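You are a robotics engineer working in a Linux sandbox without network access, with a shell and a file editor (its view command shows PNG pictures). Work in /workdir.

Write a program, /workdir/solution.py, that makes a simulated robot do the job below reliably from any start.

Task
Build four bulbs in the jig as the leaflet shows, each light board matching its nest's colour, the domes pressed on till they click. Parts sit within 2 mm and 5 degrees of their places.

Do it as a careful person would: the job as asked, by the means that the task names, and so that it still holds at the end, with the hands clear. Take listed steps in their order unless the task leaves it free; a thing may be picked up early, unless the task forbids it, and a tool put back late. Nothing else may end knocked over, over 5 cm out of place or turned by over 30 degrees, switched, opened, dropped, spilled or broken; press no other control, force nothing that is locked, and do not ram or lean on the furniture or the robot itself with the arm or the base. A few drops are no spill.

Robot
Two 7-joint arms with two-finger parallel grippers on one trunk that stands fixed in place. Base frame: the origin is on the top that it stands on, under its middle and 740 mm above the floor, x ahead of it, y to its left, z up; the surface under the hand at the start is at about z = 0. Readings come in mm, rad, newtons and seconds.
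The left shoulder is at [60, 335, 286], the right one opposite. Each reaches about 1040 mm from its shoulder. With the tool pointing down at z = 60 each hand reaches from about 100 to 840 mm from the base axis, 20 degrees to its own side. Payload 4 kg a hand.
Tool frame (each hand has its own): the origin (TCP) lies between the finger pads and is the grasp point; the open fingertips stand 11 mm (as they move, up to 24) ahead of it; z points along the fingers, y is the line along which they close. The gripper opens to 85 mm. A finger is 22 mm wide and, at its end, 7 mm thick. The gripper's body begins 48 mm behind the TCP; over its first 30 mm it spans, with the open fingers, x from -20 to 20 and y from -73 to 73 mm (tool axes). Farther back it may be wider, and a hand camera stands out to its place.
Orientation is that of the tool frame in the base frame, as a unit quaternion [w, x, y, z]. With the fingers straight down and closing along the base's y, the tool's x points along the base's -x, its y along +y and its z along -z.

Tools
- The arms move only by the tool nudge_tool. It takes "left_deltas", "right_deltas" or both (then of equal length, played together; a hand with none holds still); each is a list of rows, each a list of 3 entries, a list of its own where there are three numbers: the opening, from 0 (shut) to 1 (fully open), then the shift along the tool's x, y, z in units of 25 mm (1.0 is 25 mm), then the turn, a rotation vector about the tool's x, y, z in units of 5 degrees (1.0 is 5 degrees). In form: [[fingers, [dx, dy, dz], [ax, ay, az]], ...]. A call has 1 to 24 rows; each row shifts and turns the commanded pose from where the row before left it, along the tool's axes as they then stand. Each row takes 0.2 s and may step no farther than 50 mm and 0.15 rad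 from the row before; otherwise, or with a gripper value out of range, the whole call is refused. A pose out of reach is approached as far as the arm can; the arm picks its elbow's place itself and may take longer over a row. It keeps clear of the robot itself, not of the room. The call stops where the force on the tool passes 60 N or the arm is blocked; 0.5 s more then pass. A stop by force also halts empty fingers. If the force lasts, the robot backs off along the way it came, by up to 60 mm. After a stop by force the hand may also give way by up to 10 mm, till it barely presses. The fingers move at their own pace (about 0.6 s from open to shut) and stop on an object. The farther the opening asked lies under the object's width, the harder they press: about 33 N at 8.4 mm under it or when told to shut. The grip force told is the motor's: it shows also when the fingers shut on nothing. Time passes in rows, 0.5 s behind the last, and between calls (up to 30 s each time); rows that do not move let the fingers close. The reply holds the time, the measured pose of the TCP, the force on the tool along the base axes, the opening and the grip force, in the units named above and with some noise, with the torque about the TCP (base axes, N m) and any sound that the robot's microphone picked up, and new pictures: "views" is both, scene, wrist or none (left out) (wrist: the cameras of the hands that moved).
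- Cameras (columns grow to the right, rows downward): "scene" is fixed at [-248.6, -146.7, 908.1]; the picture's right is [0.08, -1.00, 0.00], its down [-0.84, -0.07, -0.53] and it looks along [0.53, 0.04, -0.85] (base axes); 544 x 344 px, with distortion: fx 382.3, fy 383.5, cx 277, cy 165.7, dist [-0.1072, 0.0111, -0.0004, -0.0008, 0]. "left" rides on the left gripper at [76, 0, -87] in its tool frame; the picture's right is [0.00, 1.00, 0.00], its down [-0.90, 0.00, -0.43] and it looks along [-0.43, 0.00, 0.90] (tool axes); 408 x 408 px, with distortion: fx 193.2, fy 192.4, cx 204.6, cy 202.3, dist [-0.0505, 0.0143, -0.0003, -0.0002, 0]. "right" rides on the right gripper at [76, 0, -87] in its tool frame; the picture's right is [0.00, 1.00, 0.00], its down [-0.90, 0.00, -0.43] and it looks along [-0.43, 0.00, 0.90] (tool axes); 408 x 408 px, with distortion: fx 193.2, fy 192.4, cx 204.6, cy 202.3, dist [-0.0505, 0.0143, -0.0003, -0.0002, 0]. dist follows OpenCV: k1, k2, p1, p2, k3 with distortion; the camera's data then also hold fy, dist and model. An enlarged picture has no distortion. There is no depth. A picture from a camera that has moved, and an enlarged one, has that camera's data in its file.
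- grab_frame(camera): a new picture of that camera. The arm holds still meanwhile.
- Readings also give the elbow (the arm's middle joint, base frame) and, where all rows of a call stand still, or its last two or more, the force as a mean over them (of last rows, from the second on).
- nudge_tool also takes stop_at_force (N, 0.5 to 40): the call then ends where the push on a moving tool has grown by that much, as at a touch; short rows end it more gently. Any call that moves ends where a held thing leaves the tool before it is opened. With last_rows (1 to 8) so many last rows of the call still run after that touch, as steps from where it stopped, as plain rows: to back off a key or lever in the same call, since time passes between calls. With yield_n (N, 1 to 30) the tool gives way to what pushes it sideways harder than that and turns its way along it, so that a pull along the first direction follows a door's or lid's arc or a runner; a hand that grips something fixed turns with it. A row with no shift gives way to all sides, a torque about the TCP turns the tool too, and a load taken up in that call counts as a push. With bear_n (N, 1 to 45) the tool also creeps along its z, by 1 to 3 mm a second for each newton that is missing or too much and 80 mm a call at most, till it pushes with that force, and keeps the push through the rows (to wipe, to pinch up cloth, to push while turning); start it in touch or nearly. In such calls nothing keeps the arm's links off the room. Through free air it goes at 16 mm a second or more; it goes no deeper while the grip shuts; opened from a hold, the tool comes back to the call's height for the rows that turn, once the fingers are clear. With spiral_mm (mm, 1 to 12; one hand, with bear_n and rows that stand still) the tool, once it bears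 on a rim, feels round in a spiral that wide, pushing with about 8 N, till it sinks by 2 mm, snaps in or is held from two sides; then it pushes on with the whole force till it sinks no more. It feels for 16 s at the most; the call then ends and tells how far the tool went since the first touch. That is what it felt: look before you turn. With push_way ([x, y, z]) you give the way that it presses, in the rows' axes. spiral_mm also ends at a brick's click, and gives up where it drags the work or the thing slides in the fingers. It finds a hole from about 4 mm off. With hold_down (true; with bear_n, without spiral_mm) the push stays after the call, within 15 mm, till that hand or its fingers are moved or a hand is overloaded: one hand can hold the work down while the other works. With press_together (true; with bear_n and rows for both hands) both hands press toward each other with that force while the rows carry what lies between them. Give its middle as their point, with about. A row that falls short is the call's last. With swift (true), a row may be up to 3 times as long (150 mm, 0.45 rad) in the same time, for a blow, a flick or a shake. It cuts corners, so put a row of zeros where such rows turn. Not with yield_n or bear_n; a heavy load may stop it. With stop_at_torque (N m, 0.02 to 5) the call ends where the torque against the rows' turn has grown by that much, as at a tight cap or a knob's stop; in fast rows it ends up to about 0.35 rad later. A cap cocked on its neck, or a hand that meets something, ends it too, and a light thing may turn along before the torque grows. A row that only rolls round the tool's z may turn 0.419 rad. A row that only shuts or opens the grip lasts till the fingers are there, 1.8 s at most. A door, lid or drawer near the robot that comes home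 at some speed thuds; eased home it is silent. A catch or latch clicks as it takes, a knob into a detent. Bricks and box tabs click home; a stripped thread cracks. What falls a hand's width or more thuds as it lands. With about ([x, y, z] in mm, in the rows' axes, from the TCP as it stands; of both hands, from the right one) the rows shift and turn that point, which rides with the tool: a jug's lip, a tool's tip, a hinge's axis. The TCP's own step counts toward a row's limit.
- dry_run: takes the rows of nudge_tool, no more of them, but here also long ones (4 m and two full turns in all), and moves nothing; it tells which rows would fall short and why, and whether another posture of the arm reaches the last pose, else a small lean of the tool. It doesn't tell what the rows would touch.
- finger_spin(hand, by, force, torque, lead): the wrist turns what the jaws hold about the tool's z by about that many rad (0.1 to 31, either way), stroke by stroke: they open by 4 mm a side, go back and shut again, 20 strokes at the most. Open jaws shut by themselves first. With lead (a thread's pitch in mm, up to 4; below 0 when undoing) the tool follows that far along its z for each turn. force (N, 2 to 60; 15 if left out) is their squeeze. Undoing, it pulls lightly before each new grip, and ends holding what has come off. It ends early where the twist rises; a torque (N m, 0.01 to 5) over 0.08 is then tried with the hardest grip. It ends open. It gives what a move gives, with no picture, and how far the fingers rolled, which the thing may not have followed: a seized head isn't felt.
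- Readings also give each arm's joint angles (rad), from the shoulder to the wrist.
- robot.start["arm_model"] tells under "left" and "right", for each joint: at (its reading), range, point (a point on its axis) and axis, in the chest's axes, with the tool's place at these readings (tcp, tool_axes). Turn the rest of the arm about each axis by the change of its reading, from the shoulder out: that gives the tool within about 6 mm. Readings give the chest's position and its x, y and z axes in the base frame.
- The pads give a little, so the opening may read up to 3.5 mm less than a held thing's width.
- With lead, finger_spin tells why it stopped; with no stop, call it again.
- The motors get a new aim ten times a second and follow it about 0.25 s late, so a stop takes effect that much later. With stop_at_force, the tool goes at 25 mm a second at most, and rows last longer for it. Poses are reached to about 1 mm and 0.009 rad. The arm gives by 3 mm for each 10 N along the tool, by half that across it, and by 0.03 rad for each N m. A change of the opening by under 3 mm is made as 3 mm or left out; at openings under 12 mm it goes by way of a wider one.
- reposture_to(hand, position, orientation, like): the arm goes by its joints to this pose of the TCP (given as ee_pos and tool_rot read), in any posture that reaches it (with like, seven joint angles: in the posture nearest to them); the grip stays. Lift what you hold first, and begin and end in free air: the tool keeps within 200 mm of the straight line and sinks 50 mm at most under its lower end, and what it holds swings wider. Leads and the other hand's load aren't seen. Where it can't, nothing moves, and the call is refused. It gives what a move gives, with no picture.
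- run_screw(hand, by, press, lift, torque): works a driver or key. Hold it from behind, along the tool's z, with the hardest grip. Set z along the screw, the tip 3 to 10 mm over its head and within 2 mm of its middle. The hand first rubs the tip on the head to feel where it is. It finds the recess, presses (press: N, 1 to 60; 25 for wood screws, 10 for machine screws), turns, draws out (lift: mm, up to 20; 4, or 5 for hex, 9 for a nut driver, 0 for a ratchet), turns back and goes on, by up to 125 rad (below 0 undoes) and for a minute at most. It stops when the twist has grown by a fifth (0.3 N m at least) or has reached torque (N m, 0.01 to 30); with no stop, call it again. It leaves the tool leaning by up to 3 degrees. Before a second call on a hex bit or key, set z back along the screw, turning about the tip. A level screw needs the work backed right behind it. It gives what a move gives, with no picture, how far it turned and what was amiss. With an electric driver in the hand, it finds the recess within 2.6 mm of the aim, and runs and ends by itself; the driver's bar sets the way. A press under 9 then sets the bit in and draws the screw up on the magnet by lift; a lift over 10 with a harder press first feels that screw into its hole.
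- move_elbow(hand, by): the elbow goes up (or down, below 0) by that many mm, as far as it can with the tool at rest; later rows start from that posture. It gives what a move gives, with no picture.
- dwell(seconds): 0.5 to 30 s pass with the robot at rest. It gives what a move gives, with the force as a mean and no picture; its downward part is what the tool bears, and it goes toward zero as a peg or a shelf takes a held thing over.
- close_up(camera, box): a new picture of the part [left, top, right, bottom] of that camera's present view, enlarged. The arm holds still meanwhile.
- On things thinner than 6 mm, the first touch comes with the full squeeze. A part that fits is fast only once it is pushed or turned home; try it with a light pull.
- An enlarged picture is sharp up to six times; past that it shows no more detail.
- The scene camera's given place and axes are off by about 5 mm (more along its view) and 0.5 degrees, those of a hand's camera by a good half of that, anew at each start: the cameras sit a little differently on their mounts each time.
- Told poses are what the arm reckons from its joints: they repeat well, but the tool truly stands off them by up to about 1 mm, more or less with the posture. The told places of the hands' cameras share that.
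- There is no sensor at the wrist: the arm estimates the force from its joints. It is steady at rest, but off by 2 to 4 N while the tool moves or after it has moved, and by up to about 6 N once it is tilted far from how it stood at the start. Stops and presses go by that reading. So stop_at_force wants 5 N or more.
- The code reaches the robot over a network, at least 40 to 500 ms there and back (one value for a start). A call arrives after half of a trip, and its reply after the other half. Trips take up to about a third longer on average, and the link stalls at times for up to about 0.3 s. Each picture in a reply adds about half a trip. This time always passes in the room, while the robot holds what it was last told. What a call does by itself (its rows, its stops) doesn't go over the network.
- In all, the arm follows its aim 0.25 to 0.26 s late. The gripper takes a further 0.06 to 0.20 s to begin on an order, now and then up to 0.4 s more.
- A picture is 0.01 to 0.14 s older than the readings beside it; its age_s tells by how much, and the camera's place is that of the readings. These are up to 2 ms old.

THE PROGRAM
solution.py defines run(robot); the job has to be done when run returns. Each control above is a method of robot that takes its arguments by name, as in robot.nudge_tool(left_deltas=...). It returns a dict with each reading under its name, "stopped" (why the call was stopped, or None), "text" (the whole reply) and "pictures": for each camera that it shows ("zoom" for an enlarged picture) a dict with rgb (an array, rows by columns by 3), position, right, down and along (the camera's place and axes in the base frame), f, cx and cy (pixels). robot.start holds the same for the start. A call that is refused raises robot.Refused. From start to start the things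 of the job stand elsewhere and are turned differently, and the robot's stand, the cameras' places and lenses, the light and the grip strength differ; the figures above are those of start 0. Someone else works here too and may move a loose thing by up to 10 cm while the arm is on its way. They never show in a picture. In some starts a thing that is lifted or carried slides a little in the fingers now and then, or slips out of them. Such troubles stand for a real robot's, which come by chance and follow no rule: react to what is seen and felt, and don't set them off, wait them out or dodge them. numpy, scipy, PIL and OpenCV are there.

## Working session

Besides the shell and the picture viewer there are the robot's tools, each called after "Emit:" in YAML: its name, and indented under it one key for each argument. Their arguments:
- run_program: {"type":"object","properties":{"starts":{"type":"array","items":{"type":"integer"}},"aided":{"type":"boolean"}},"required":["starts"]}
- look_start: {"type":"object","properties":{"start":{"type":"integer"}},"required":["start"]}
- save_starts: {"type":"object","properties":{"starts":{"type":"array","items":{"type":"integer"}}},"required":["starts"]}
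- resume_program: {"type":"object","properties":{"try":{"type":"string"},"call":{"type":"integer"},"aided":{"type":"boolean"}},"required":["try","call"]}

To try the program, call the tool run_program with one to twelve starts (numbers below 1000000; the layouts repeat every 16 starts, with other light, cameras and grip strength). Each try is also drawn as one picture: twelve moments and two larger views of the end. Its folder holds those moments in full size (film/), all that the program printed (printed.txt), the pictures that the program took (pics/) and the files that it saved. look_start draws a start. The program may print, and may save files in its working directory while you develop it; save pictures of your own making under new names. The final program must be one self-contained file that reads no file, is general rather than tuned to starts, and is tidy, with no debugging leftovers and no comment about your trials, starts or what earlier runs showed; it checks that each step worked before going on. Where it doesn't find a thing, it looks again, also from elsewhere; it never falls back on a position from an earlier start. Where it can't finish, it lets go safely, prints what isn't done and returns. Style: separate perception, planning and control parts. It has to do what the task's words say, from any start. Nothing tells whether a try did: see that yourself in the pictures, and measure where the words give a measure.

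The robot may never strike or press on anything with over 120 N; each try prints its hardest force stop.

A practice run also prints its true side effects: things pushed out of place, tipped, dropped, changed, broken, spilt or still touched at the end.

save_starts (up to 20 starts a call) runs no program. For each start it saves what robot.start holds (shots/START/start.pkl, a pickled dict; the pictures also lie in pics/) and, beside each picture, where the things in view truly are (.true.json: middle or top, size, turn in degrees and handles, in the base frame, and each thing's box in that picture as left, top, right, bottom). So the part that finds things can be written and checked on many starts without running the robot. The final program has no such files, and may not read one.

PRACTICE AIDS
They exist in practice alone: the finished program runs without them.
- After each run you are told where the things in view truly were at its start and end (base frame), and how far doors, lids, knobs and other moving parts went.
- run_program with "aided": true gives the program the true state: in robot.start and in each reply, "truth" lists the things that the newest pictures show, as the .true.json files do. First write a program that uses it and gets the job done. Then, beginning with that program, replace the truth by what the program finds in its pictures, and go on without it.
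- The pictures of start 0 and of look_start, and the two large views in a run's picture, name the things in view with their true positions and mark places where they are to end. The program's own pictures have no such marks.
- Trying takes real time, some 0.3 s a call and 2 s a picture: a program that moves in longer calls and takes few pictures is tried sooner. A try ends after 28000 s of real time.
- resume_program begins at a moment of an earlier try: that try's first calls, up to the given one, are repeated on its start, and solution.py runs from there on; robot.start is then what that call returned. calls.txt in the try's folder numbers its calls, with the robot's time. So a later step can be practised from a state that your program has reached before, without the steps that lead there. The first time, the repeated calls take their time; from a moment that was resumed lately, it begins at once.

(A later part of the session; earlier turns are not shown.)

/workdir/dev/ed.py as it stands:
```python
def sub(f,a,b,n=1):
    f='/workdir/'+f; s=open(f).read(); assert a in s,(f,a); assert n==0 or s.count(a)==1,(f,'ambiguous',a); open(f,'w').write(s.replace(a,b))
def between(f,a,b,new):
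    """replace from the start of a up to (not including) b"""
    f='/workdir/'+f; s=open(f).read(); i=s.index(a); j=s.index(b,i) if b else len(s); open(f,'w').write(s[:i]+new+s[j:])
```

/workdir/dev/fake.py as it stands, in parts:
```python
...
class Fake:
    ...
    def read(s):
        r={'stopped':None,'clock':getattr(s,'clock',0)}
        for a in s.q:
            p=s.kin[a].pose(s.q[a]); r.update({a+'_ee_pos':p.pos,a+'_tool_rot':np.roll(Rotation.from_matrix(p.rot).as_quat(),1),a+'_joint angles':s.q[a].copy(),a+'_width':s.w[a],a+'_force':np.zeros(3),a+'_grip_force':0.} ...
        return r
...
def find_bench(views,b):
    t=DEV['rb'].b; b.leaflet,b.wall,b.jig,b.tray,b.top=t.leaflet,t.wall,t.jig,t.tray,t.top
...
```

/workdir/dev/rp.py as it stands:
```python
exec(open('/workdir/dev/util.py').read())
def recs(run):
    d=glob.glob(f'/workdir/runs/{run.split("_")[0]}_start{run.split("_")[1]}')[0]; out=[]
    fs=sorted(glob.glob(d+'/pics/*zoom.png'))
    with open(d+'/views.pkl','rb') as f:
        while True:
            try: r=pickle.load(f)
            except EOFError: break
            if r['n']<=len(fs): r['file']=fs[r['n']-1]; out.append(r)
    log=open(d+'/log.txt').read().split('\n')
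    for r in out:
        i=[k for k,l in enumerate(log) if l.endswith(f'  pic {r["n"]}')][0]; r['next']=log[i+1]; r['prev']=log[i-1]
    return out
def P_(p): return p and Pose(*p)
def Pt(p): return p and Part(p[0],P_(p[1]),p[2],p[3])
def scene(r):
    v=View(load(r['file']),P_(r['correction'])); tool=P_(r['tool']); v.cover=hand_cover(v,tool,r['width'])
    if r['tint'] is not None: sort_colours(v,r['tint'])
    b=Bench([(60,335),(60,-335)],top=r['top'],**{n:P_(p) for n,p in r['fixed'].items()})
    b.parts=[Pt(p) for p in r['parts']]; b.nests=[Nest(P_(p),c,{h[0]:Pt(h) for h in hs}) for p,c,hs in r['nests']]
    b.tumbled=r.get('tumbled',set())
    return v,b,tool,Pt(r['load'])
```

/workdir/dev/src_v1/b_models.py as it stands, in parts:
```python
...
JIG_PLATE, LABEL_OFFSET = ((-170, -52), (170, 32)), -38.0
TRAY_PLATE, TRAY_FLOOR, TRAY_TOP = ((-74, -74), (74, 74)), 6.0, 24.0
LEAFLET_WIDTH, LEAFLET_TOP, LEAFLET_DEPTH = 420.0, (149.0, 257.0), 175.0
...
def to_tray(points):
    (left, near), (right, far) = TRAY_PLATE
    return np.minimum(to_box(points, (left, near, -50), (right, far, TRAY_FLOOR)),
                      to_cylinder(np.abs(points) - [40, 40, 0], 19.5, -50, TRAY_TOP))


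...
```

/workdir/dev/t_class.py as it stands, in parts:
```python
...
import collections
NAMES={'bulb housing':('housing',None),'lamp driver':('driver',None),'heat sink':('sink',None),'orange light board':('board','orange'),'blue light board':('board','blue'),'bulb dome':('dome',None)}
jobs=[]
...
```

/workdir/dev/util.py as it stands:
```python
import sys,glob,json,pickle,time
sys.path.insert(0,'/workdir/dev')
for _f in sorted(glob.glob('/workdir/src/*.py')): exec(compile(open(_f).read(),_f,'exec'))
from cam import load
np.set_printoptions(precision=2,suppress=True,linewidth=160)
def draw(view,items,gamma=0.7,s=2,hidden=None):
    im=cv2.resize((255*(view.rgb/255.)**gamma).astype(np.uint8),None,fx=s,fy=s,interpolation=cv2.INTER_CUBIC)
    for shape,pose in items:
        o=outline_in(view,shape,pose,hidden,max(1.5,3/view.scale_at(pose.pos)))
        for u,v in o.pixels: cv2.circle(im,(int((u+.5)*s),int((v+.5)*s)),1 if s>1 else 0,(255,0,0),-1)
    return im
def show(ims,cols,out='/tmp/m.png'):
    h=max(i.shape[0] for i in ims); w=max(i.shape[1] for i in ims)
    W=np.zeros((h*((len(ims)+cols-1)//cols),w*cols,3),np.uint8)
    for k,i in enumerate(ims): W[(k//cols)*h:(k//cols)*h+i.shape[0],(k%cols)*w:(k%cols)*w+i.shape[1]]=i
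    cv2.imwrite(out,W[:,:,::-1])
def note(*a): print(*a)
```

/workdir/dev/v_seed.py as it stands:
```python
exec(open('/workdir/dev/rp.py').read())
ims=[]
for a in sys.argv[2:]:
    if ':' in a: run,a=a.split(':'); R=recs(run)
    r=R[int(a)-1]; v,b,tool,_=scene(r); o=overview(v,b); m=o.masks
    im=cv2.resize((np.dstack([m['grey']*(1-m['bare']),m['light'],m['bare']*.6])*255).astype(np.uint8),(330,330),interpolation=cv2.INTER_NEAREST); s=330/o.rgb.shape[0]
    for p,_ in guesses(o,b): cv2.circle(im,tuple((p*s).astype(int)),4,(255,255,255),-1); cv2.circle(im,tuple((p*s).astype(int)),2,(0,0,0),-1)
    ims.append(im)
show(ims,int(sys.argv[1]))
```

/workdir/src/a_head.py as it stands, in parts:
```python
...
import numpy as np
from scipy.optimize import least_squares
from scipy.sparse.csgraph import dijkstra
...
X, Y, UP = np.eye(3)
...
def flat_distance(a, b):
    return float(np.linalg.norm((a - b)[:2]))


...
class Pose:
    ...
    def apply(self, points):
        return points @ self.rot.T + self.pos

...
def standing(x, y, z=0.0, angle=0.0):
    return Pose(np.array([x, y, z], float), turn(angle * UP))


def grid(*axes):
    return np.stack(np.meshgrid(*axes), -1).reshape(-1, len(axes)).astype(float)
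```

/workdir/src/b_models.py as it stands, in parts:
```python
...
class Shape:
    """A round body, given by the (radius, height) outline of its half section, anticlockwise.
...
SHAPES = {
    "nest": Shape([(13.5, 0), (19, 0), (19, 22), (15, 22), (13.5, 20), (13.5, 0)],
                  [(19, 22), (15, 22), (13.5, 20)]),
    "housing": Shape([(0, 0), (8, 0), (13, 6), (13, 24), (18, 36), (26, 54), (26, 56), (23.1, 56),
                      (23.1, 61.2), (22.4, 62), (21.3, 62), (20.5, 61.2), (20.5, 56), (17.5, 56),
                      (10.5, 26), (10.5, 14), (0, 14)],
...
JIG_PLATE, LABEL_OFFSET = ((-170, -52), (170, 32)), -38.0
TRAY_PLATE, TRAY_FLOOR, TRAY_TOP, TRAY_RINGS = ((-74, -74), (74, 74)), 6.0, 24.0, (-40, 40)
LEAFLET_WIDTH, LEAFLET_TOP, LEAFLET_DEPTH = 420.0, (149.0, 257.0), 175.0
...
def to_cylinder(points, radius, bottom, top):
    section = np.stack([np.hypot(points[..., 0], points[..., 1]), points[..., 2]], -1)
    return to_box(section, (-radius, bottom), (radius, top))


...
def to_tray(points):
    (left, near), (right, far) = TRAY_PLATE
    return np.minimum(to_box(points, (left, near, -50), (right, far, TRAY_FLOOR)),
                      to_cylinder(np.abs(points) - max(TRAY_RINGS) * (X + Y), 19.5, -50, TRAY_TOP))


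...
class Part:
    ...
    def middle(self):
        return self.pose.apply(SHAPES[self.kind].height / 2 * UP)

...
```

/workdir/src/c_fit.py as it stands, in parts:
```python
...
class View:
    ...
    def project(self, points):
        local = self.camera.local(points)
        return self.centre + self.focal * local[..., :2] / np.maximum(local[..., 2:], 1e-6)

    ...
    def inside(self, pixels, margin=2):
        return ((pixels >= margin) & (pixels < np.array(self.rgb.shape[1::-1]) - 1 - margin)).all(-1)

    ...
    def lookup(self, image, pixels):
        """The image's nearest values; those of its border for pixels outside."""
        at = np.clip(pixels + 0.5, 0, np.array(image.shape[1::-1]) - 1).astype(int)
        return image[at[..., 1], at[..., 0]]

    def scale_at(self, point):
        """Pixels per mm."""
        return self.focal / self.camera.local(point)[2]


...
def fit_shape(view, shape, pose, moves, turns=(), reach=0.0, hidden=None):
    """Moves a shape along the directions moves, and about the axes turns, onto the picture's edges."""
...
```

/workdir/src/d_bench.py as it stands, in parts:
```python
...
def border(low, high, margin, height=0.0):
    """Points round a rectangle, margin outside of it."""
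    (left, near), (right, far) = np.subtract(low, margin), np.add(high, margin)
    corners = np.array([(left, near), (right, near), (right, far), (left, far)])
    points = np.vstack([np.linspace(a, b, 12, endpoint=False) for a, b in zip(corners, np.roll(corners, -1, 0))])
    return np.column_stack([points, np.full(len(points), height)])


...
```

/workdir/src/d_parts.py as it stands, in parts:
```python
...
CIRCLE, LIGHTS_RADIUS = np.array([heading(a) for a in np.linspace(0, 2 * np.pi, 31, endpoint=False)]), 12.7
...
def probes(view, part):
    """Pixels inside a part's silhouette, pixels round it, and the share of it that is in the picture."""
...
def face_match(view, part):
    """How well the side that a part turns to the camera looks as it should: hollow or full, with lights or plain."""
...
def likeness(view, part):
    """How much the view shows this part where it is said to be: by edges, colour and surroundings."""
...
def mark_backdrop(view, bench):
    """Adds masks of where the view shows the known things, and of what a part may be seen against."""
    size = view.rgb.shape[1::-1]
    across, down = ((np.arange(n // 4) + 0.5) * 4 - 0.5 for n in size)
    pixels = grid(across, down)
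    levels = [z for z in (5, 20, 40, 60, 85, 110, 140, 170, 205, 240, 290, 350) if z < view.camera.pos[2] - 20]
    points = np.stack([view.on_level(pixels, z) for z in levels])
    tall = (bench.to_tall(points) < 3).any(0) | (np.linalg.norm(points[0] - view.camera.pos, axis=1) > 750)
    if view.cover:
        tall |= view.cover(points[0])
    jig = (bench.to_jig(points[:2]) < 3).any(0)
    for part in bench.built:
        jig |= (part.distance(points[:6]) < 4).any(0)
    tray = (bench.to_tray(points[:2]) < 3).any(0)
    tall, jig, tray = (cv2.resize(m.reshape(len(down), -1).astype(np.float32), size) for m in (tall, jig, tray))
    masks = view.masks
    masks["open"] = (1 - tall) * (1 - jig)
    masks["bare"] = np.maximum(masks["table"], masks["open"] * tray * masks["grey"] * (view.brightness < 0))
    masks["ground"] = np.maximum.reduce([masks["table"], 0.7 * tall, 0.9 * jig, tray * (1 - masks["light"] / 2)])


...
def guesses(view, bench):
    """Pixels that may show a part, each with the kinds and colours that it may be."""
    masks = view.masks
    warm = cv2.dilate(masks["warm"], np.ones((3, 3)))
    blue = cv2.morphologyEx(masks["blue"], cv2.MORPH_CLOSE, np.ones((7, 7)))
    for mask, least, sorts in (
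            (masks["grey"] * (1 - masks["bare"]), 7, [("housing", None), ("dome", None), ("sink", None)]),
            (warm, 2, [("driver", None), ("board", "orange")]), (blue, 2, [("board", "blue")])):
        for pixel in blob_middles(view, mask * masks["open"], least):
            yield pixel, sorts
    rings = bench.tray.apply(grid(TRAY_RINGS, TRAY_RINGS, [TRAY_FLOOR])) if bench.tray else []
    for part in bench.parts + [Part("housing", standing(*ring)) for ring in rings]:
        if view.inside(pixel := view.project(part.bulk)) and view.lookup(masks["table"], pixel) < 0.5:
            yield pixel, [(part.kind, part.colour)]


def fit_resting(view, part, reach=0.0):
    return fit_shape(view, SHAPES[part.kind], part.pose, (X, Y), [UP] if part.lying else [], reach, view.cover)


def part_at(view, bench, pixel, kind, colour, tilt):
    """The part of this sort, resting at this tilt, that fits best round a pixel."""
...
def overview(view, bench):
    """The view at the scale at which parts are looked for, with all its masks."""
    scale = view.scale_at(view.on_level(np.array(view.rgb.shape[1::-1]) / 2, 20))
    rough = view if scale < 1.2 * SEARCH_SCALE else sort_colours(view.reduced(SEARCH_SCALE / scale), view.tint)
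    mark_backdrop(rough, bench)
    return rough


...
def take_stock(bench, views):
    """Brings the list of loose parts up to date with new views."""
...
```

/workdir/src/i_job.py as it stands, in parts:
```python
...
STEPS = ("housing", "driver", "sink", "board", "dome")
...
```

View /tmp/m.png

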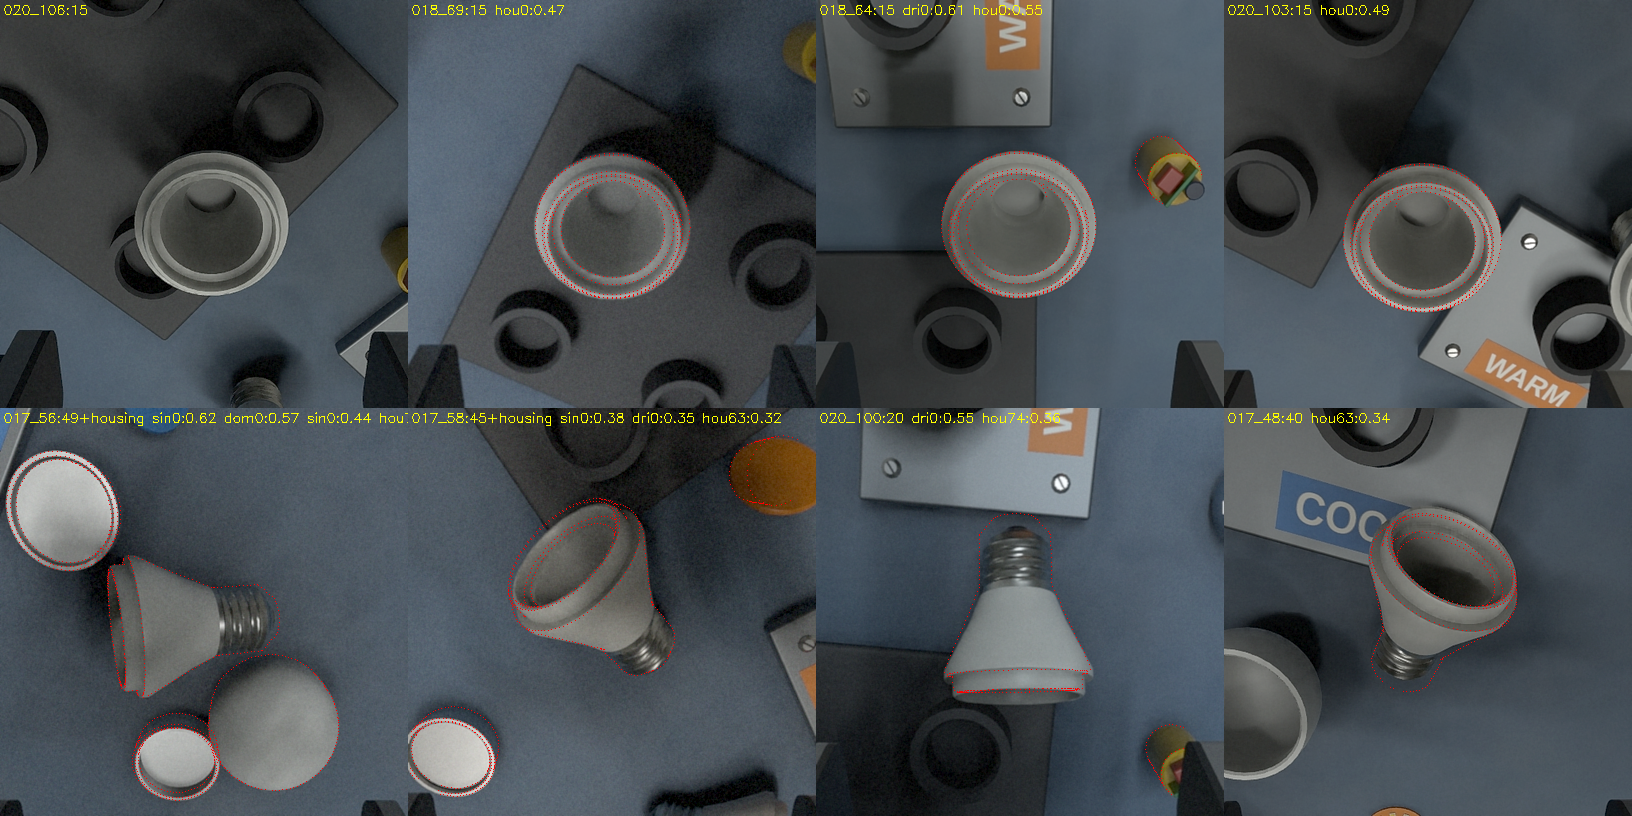

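```bash
cd /workdir && export OMP_NUM_THREADS=1 && cat > dev/t_hous.py <<'EOF'
exec(open('/workdir/dev/rp.py').read())
r=recs('020_106')[14]; v,b,tool,_=scene(r); o=overview(v,b); print(b.tray, list(guesses(o,b)))
c=np.array([t['centre'] for t in r['truth'] if t['name']=='bulb housing'][0]); p=Part('housing',standing(*c[:2],6)); p.pose=fit_resting(o,p,4).pose
inner,outer,shown=probes(o,p); print(p.middle,likeness(o,p),face_match(o,p),o.lookup(o.masks['light'],inner).mean(),o.lookup(o.masks['table'],inner).mean(),o.lookup(o.masks['ground'],outer).mean(),o.lookup(o.masks['bare'],inner).mean())
D=[]
for d in sorted(glob.glob('/workdir/runs/0[12][078]_*')):
    run=d.split('/')[-1].replace('start','')
    if not glob.glob(d+'/views.pkl'): continue
    for r in recs(run)[14:]:
        for t in r.get('truth') or []:
            if t['name']=='bulb housing' and t['tilt'] in(74,75) and not r['load']:
                c=np.array(t['centre']); v,b,_,_=scene(r)
                if v.scale_at(c)>2.2 and v.inside(v.project(c),110):
                    o=overview(v,b); p=part_at(o,b,o.project(c),'housing',None,np.radians(74))
                    if flat_distance(p.middle,c)<4: v.masks={}; D.append((v,fit_resting(v,p,3).pose))
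print(len(D))
def make(a):
    r0,z1,r1,z2,r2,r3,z3=a
    return Shape([(0,0),(r0,0),(r1,z1),(r1,z2),(r2,z2+.1),(r3,36),(26,z3),(26,56),(23.1,56),(23.1,61.2),(22.4,62),(21.3,62),(20.5,61.2),(20.5,56),(17.5,56),(10.5,26),(10.5,14),(0,14)],[(26,56),(22.4,62),(21.3,62),(20.5,56),(17.5,56),(r2,z2+.1)])
def score(a):
    s=make(a); return np.mean([fit_shape(v,s,p,(X,Y),[UP],hidden=v.cover).support for v,p in D])
print('old',np.mean([fit_shape(v,SHAPES['housing'],p,(X,Y),[UP],hidden=v.cover).support for v,p in D]))
a=np.array([4,6,11.8,23,13,18,54.]); best=score(a)
for step in (1,.5,.25):
    for i in range(len(a)):
        for _ in range(4):
            T=[a+s*step*np.eye(len(a))[i] for s in(-1,1)]; S=list(map(score,T))
            if max(S)>best+.002: best=max(S); a=T[int(np.argmax(S))]
            else: break
    print(step,a,best,flush=True)
ims=[]
for v,p in D[::max(1,len(D)//6)][:6]:
    q=fit_shape(v,make(a),p,(X,Y),[UP],hidden=v.cover).pose; im=draw(v,[(make(a),q)],s=2,gamma=.7); u=(v.project(q.apply(31*UP))*2).astype(int); ims.append(im[max(0,u[1]-230):u[1]+230,max(0,u[0]-230):u[0]+230])
show(ims,3)
EOF
time python3 dev/t_hous.py
```

```text
Pose(pos=array([160.51,  46.76,   0.  ]), rot=array([[ 0.64, -0.77,  0.  ],
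       [ 0.77,  0.64,  0.  ],
       [ 0.  ,  0.  ,  1.  ]])) [(array([136, 204]), [('housing', None), ('dome', None), ('sink', None)]), (array([209, 129]), [('driver', None), ('board', 'orange')]), (array([180, 209]), [('board', 'blue')]), (array([111, 213]), [('board', 'blue')]), (array([ 76.86, 158.24]), [('housing', None)]), (array([152.26,  76.29]), [('housing', None)])]
[190.47  27.16  37.  ] 0.36715744802513595 1.0 0.45028117 0.0 0.9993995 0.5442708
19
old 0.6058877945406688
1 [ 4.   6.  11.8 26.  14.  18.  53. ] 0.6528755443050533
0.5 [ 4.   6.  11.8 26.  13.5 17.5 53. ] 0.7012254677841634
0.25 [ 3.75  6.   11.55 25.75 13.5  17.5  53.  ] 0.7209065797842222
real	0m52.497s
user	0m51.889s
sys	0m0.219s
```

View /tmp/m.png

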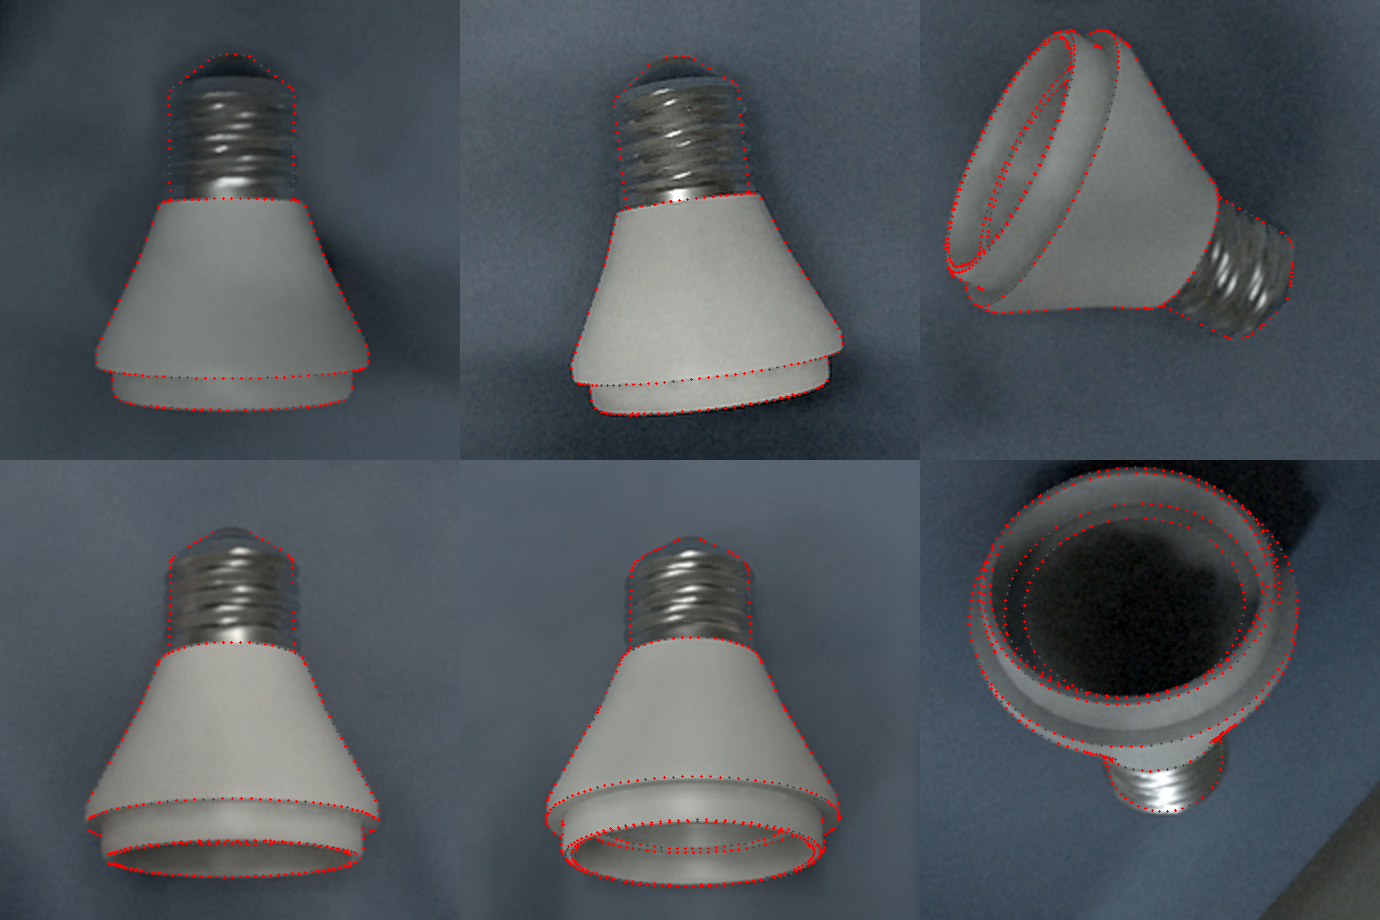

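```bash
cd /workdir && export OMP_NUM_THREADS=1 && python3 - <<'EOF'
exec(open('dev/ed.py').read())
between('src/b_models.py','    "housing": Shape([(0, 0), (8, 0)','    "driver": Shape','''    "housing": Shape([(0, 0), (4, 0), (11.7, 6), (11.7, 25.7), (13.5, 25.8), (17.5, 36), (26, 53), (26, 56), (23.1, 56),
                      (23.1, 61.2), (22.4, 62), (21.3, 62), (20.5, 61.2), (20.5, 56), (17.5, 56),
                      (10.5, 26), (10.5, 14), (0, 14)],
                     [(13.5, 25.8), (26, 56), (22.4, 62), (21.3, 62), (20.5, 56), (17.5, 56)]),
''')
EOF
cat > dev/t_tray.py <<'EOF'
exec(open('/workdir/dev/rp.py').read())
ims=[]; seenL=set()
for d in sorted(glob.glob('/workdir/runs/0[12][078]_*'))[::-1]:
    run=d.split('/')[-1].replace('start','')
    if not glob.glob(d+'/views.pkl'): continue
    R=recs(run)
    if len(R)<15: continue
    _,b,_,_=scene(R[14]); 
    if not b.tray: print(run,'no tray'); continue
    V=[]
    for r in R[:8]:
        r=dict(r,correction=R[14]['correction'] if R[14]['side']=='right' else [q for q in R if q['side']=='right' and q['correction']][0]['correction'],tint=[q for q in R if q['side']=='right' and q['tint'] is not None][0]['tint']); V.append(scene(r)[0])
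    if len(sys.argv)>1: b.tray=None; find_bench(V,b)
    if not b.tray: print(run,'no tray'); continue
    v=min(V,key=lambda v:np.linalg.norm(v.project(b.tray.pos)-204)); im=(255*(v.rgb/255.)**.6).astype(np.uint8).copy()
    pts=np.vstack([border(*TRAY_PLATE,0,6)]+[c+19.5*CIRCLE for c in grid(TRAY_RINGS,TRAY_RINGS,[24])])
    for u in v.project(b.tray.apply(pts)): cv2.circle(im,tuple(u.astype(int)),1,(255,0,0),-1)
    cv2.putText(im,run,(2,16),0,.6,(255,255,0),2); ims.append(cv2.resize(im,(250,250),interpolation=cv2.INTER_AREA))
show(ims,6)
EOF
python3 dev/t_tray.py
```

```text
(no output)
```

View /tmp/m.png

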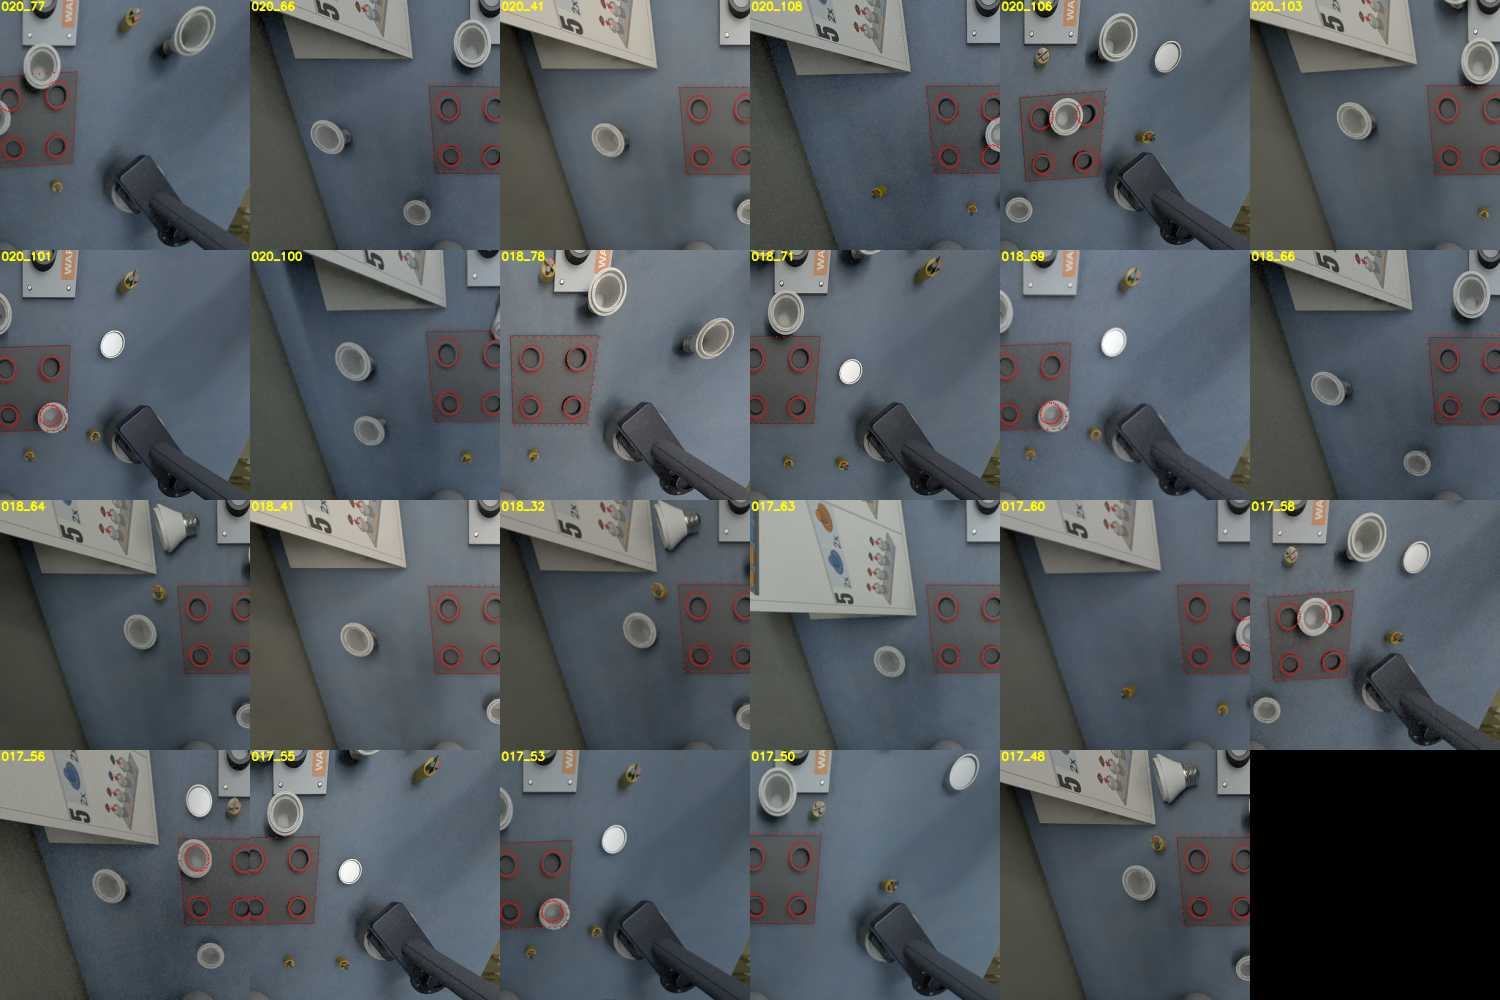

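```bash
cd /workdir && export OMP_NUM_THREADS=1 && python3 - <<'EOF'
exec(open('dev/ed.py').read())
sub('src/b_models.py','''TRAY_PLATE, TRAY_FLOOR, TRAY_TOP, TRAY_RINGS = ((-74, -74), (74, 74)), 6.0, 24.0, (-40, 40)''','''TRAY_PLATE, TRAY_FLOOR, TRAY_TOP = ((-74, -74), (74, 74)), 6.0, 24.0''')
sub('src/b_models.py','''to_cylinder(np.abs(points) - max(TRAY_RINGS) * (X + Y), 19.5, -50, TRAY_TOP))''','''to_cylinder(np.abs(points) - [40, 40, 0], 19.5, -50, TRAY_TOP))''')
sub('src/d_parts.py','''    rings = bench.tray.apply(grid(TRAY_RINGS, TRAY_RINGS, [TRAY_FLOOR])) if bench.tray else []
    for part in bench.parts + [Part("housing", standing(*ring)) for ring in rings]:
        if view.inside(pixel := view.project(part.bulk)) and view.lookup(masks["table"], pixel) < 0.5:
''','''    for part in bench.parts:
        if view.inside(pixel := view.project(part.bulk)):
''')
sub('src/d_parts.py','''    masks["bare"] = np.maximum(masks["table"], masks["open"] * tray * masks["grey"] * (view.brightness < 0))
''','''    lit = binary_fill_holes(view.brightness > 0.2)
    masks["bare"] = np.maximum(masks["table"], masks["open"] * tray * masks["grey"] * ~lit)
''')
sub('src/a_head.py','''from scipy.optimize''','''from scipy.ndimage import binary_fill_holes
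from scipy.optimize''')
EOF
python3 dev/v_seed.py 5 020_106:15 018_69:15 018_64:15 020_103:15 017_58:45 020_106:7 8 020_77:7 8 020_108:7; cat dev/t_parts.py
```

```text
exec(open('/workdir/dev/util.py').read())
from data import *
B=pickle.load(open('/tmp/bench.pkl','rb'))
def job(k):
    views=[View(load(f)) for f in SETS[k]]
    tint=table_tint(views)
    b=Bench([(60,335),(60,-335)],**{n:Pose(*v) for n,v in B[k].items()})
    out=[]; t=time.time()
    for v in views: sort_colours(v,tint)
    take_stock(b,views)
    out=[(0,p.kind,p.colour,p.pose.pos,p.pose.rot,p.score) for p in b.parts]
    return k,out,time.time()-t
if __name__=='__main__':
    import multiprocessing as mp
    cv2.setNumThreads(1)
    with mp.Pool(2) as P: R=P.map(job,[int(a) for a in sys.argv[1:]] or list(SETS))
    pickle.dump(R,open('/tmp/parts.pkl','wb'))
    for k,out,t in R:
        T=layout(k); hits={i:[] for i in range(len(T))}; fp=[]; domes=[]
        for j,kind,col,pos,rot,s in out:
            p=Part(kind,Pose(pos,rot),col,s)
            m=[i for i,x in enumerate(T) if kind in x['name'] and (col or '') in x['name'] and flat_distance(p.middle,np.array(x['centre']))<14 and abs(np.degrees(p.tilt)-x['tilt'])<15]
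            if kind=='dome' and p.tilt<0.1 and not any('dome' not in x['name'] and flat_distance(p.middle,np.array(x['centre']))<30 for x in T):
                for d in domes:
                    if flat_distance(d[0],pos)<14: d[1]=max(d[1],s); break
                else: domes.append([pos,s])
            elif m: hits[m[0]].append(s)
            else: fp.append(f"{j}:{kind}{int(np.degrees(p.tilt))}{p.middle[:2].round().astype(int)}{s:.2f}")
        low=[(T[i]['name'].split()[-1],T[i]['centre'][:2],round(max(h+[0]),2)) for i,h in hits.items() if max(h+[0])<0.33 and 'dome' not in T[i]['name']]
        print(k,f'{t:.0f}s low',low,'domes',[round(d[1],2) for d in domes],'FP',fp)Traceback (most recent call last):
  File "/workdir/dev/v_seed.py", line 5, in <module>
    r=R[int(a)-1]; v,b,tool,_=scene(r); o=overview(v,b); m=o.masks
                                          ~~~~~~~~^^^^^
  File "/workdir/src/d_parts.py", line 168, in overview
    mark_backdrop(rough, bench)
    ~~~~~~~~~~~~~^^^^^^^^^^^^^^
  File "/workdir/src/d_parts.py", line 93, in mark_backdrop
    lit = binary_fill_holes(view.brightness > 0.2)
                            ^^^^^^^^^^^^^^^^^^^^^
TypeError: '>' not supported between instances of 'NoneType' and 'float'
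```

View /tmp/m.png

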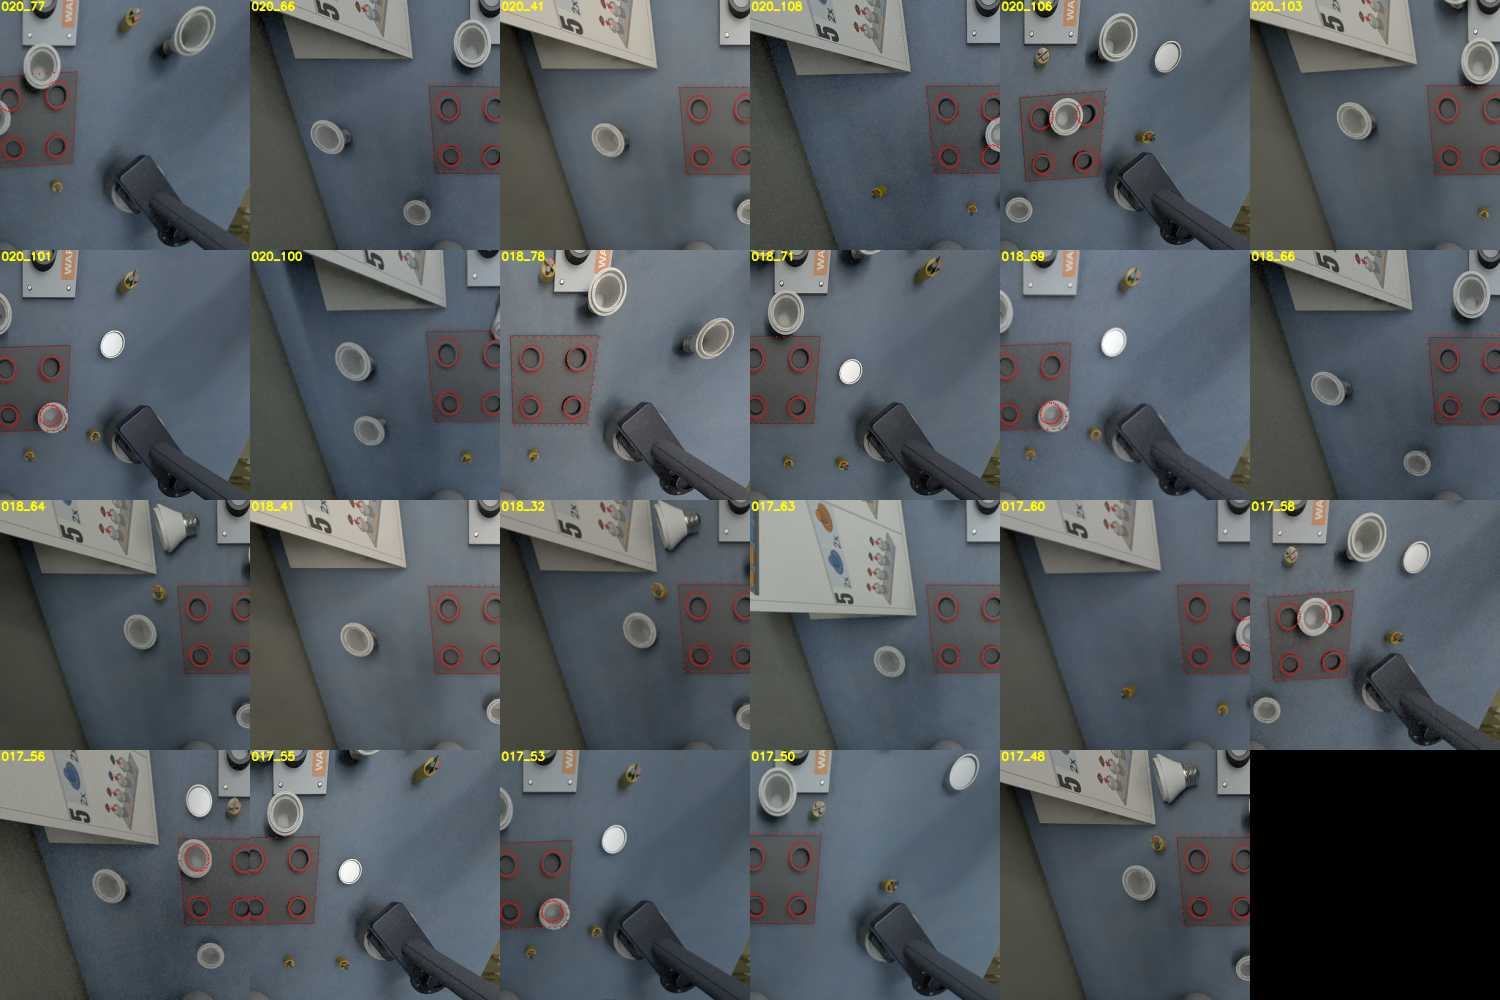

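```bash
cd /workdir && export OMP_NUM_THREADS=1 && cat >> dev/rp.py <<'EOF'
def survey_of(run):
    R=recs(run); q=[q for q in R if q['side']=='right' and q['correction']][0]; late=[r for r in R if r['nests']][0]
    S=[dict(r,correction=q['correction'],tint=q['tint'],fixed=late['fixed'],nests=late['nests'],top=late['top']) for r in R[:8]]
    return S,R
def all_runs(pat='0[12][0-9]_*'):
    return [d.split('/')[-1].replace('start','') for d in sorted(glob.glob('/workdir/runs/'+pat)) if glob.glob(d+'/views.pkl')]
NAMES={'bulb housing':('housing',None),'lamp driver':('driver',None),'heat sink':('sink',None),'orange light board':('board','orange'),'blue light board':('board','blue'),'bulb dome':('dome',None)}
EOF
cat > dev/t_stock.py <<'EOF'
exec(open('/workdir/dev/rp.py').read())
import collections
for run in sys.argv[1:] or all_runs('020_*')+all_runs('018_*')+all_runs('017_*'):
    try: S,R=survey_of(run)
    except Exception as e: continue
    V=[scene(r)[0] for r in S]; b=scene(S[0])[1]; b.parts=[]; t=time.time(); take_stock(b,V); t=time.time()-t
    T={(x['name'],*x['centre']):x for r in R[:12] for x in r.get('truth') or [] if x['name'] in NAMES}.values()
    out=[]
    for p in b.parts:
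        m=[x for x in T if NAMES[x['name']]==(p.kind,p.colour) and flat_distance(p.middle,np.array(x['centre']))<8 and abs(np.degrees(p.tilt)-x['tilt'])<12]
        if (not m and p.kind!='dome' and T) or p.score<0.36: out.append(f"{'' if m else '?'}{p.kind}{np.degrees(p.tilt):.0f}{p.middle[:2].round().astype(int)}{p.score:.2f}")
    c=collections.Counter(p.kind for p in b.parts)
    print(run,f'{t:.0f}s',[c[k] for k in STEPS],out,flush=True)
EOF
time python3 dev/t_stock.py
```

```text
020_100 26s [4, 4, 4, 4, 4] []
020_101 21s [4, 4, 4, 4, 4] []
020_103 24s [4, 4, 4, 4, 4] []
020_106 21s [4, 5, 4, 4, 4] ['?driver0[-263 -116]0.22']
020_108 29s [4, 4, 4, 4, 4] []
020_41 20s [4, 5, 4, 4, 4] ['?driver0[-259 -114]0.24']
020_66 26s [4, 4, 4, 4, 4] []
020_77 29s [4, 4, 4, 4, 4] []
018_32 26s [4, 4, 5, 4, 4] ['?sink0[ 58 177]0.24']
018_41 21s [4, 4, 4, 4, 4] []
018_64 22s [4, 5, 4, 4, 4] ['?driver0[-261 -117]0.26']
018_66 26s [4, 4, 4, 4, 4] []
018_69 22s [4, 4, 4, 4, 4] []
018_71 23s [4, 4, 4, 4, 4] []
018_78 22s [4, 4, 4, 4, 4] []
017_48 21s [4, 4, 5, 4, 4] ['?sink0[ 58 174]0.25']
017_50 24s [4, 4, 4, 4, 4] []
017_53 19s [4, 4, 4, 4, 4] []
017_55 25s [4, 4, 4, 4, 4] []
017_56 26s [4, 4, 4, 4, 4] []
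017_58 21s [4, 4, 4, 4, 4] []
017_60 23s [4, 4, 4, 4, 4] []
017_63 29s [4, 4, 4, 4, 4] []
real	9m11.423s
user	9m6.731s
sys	0m1.531s
```

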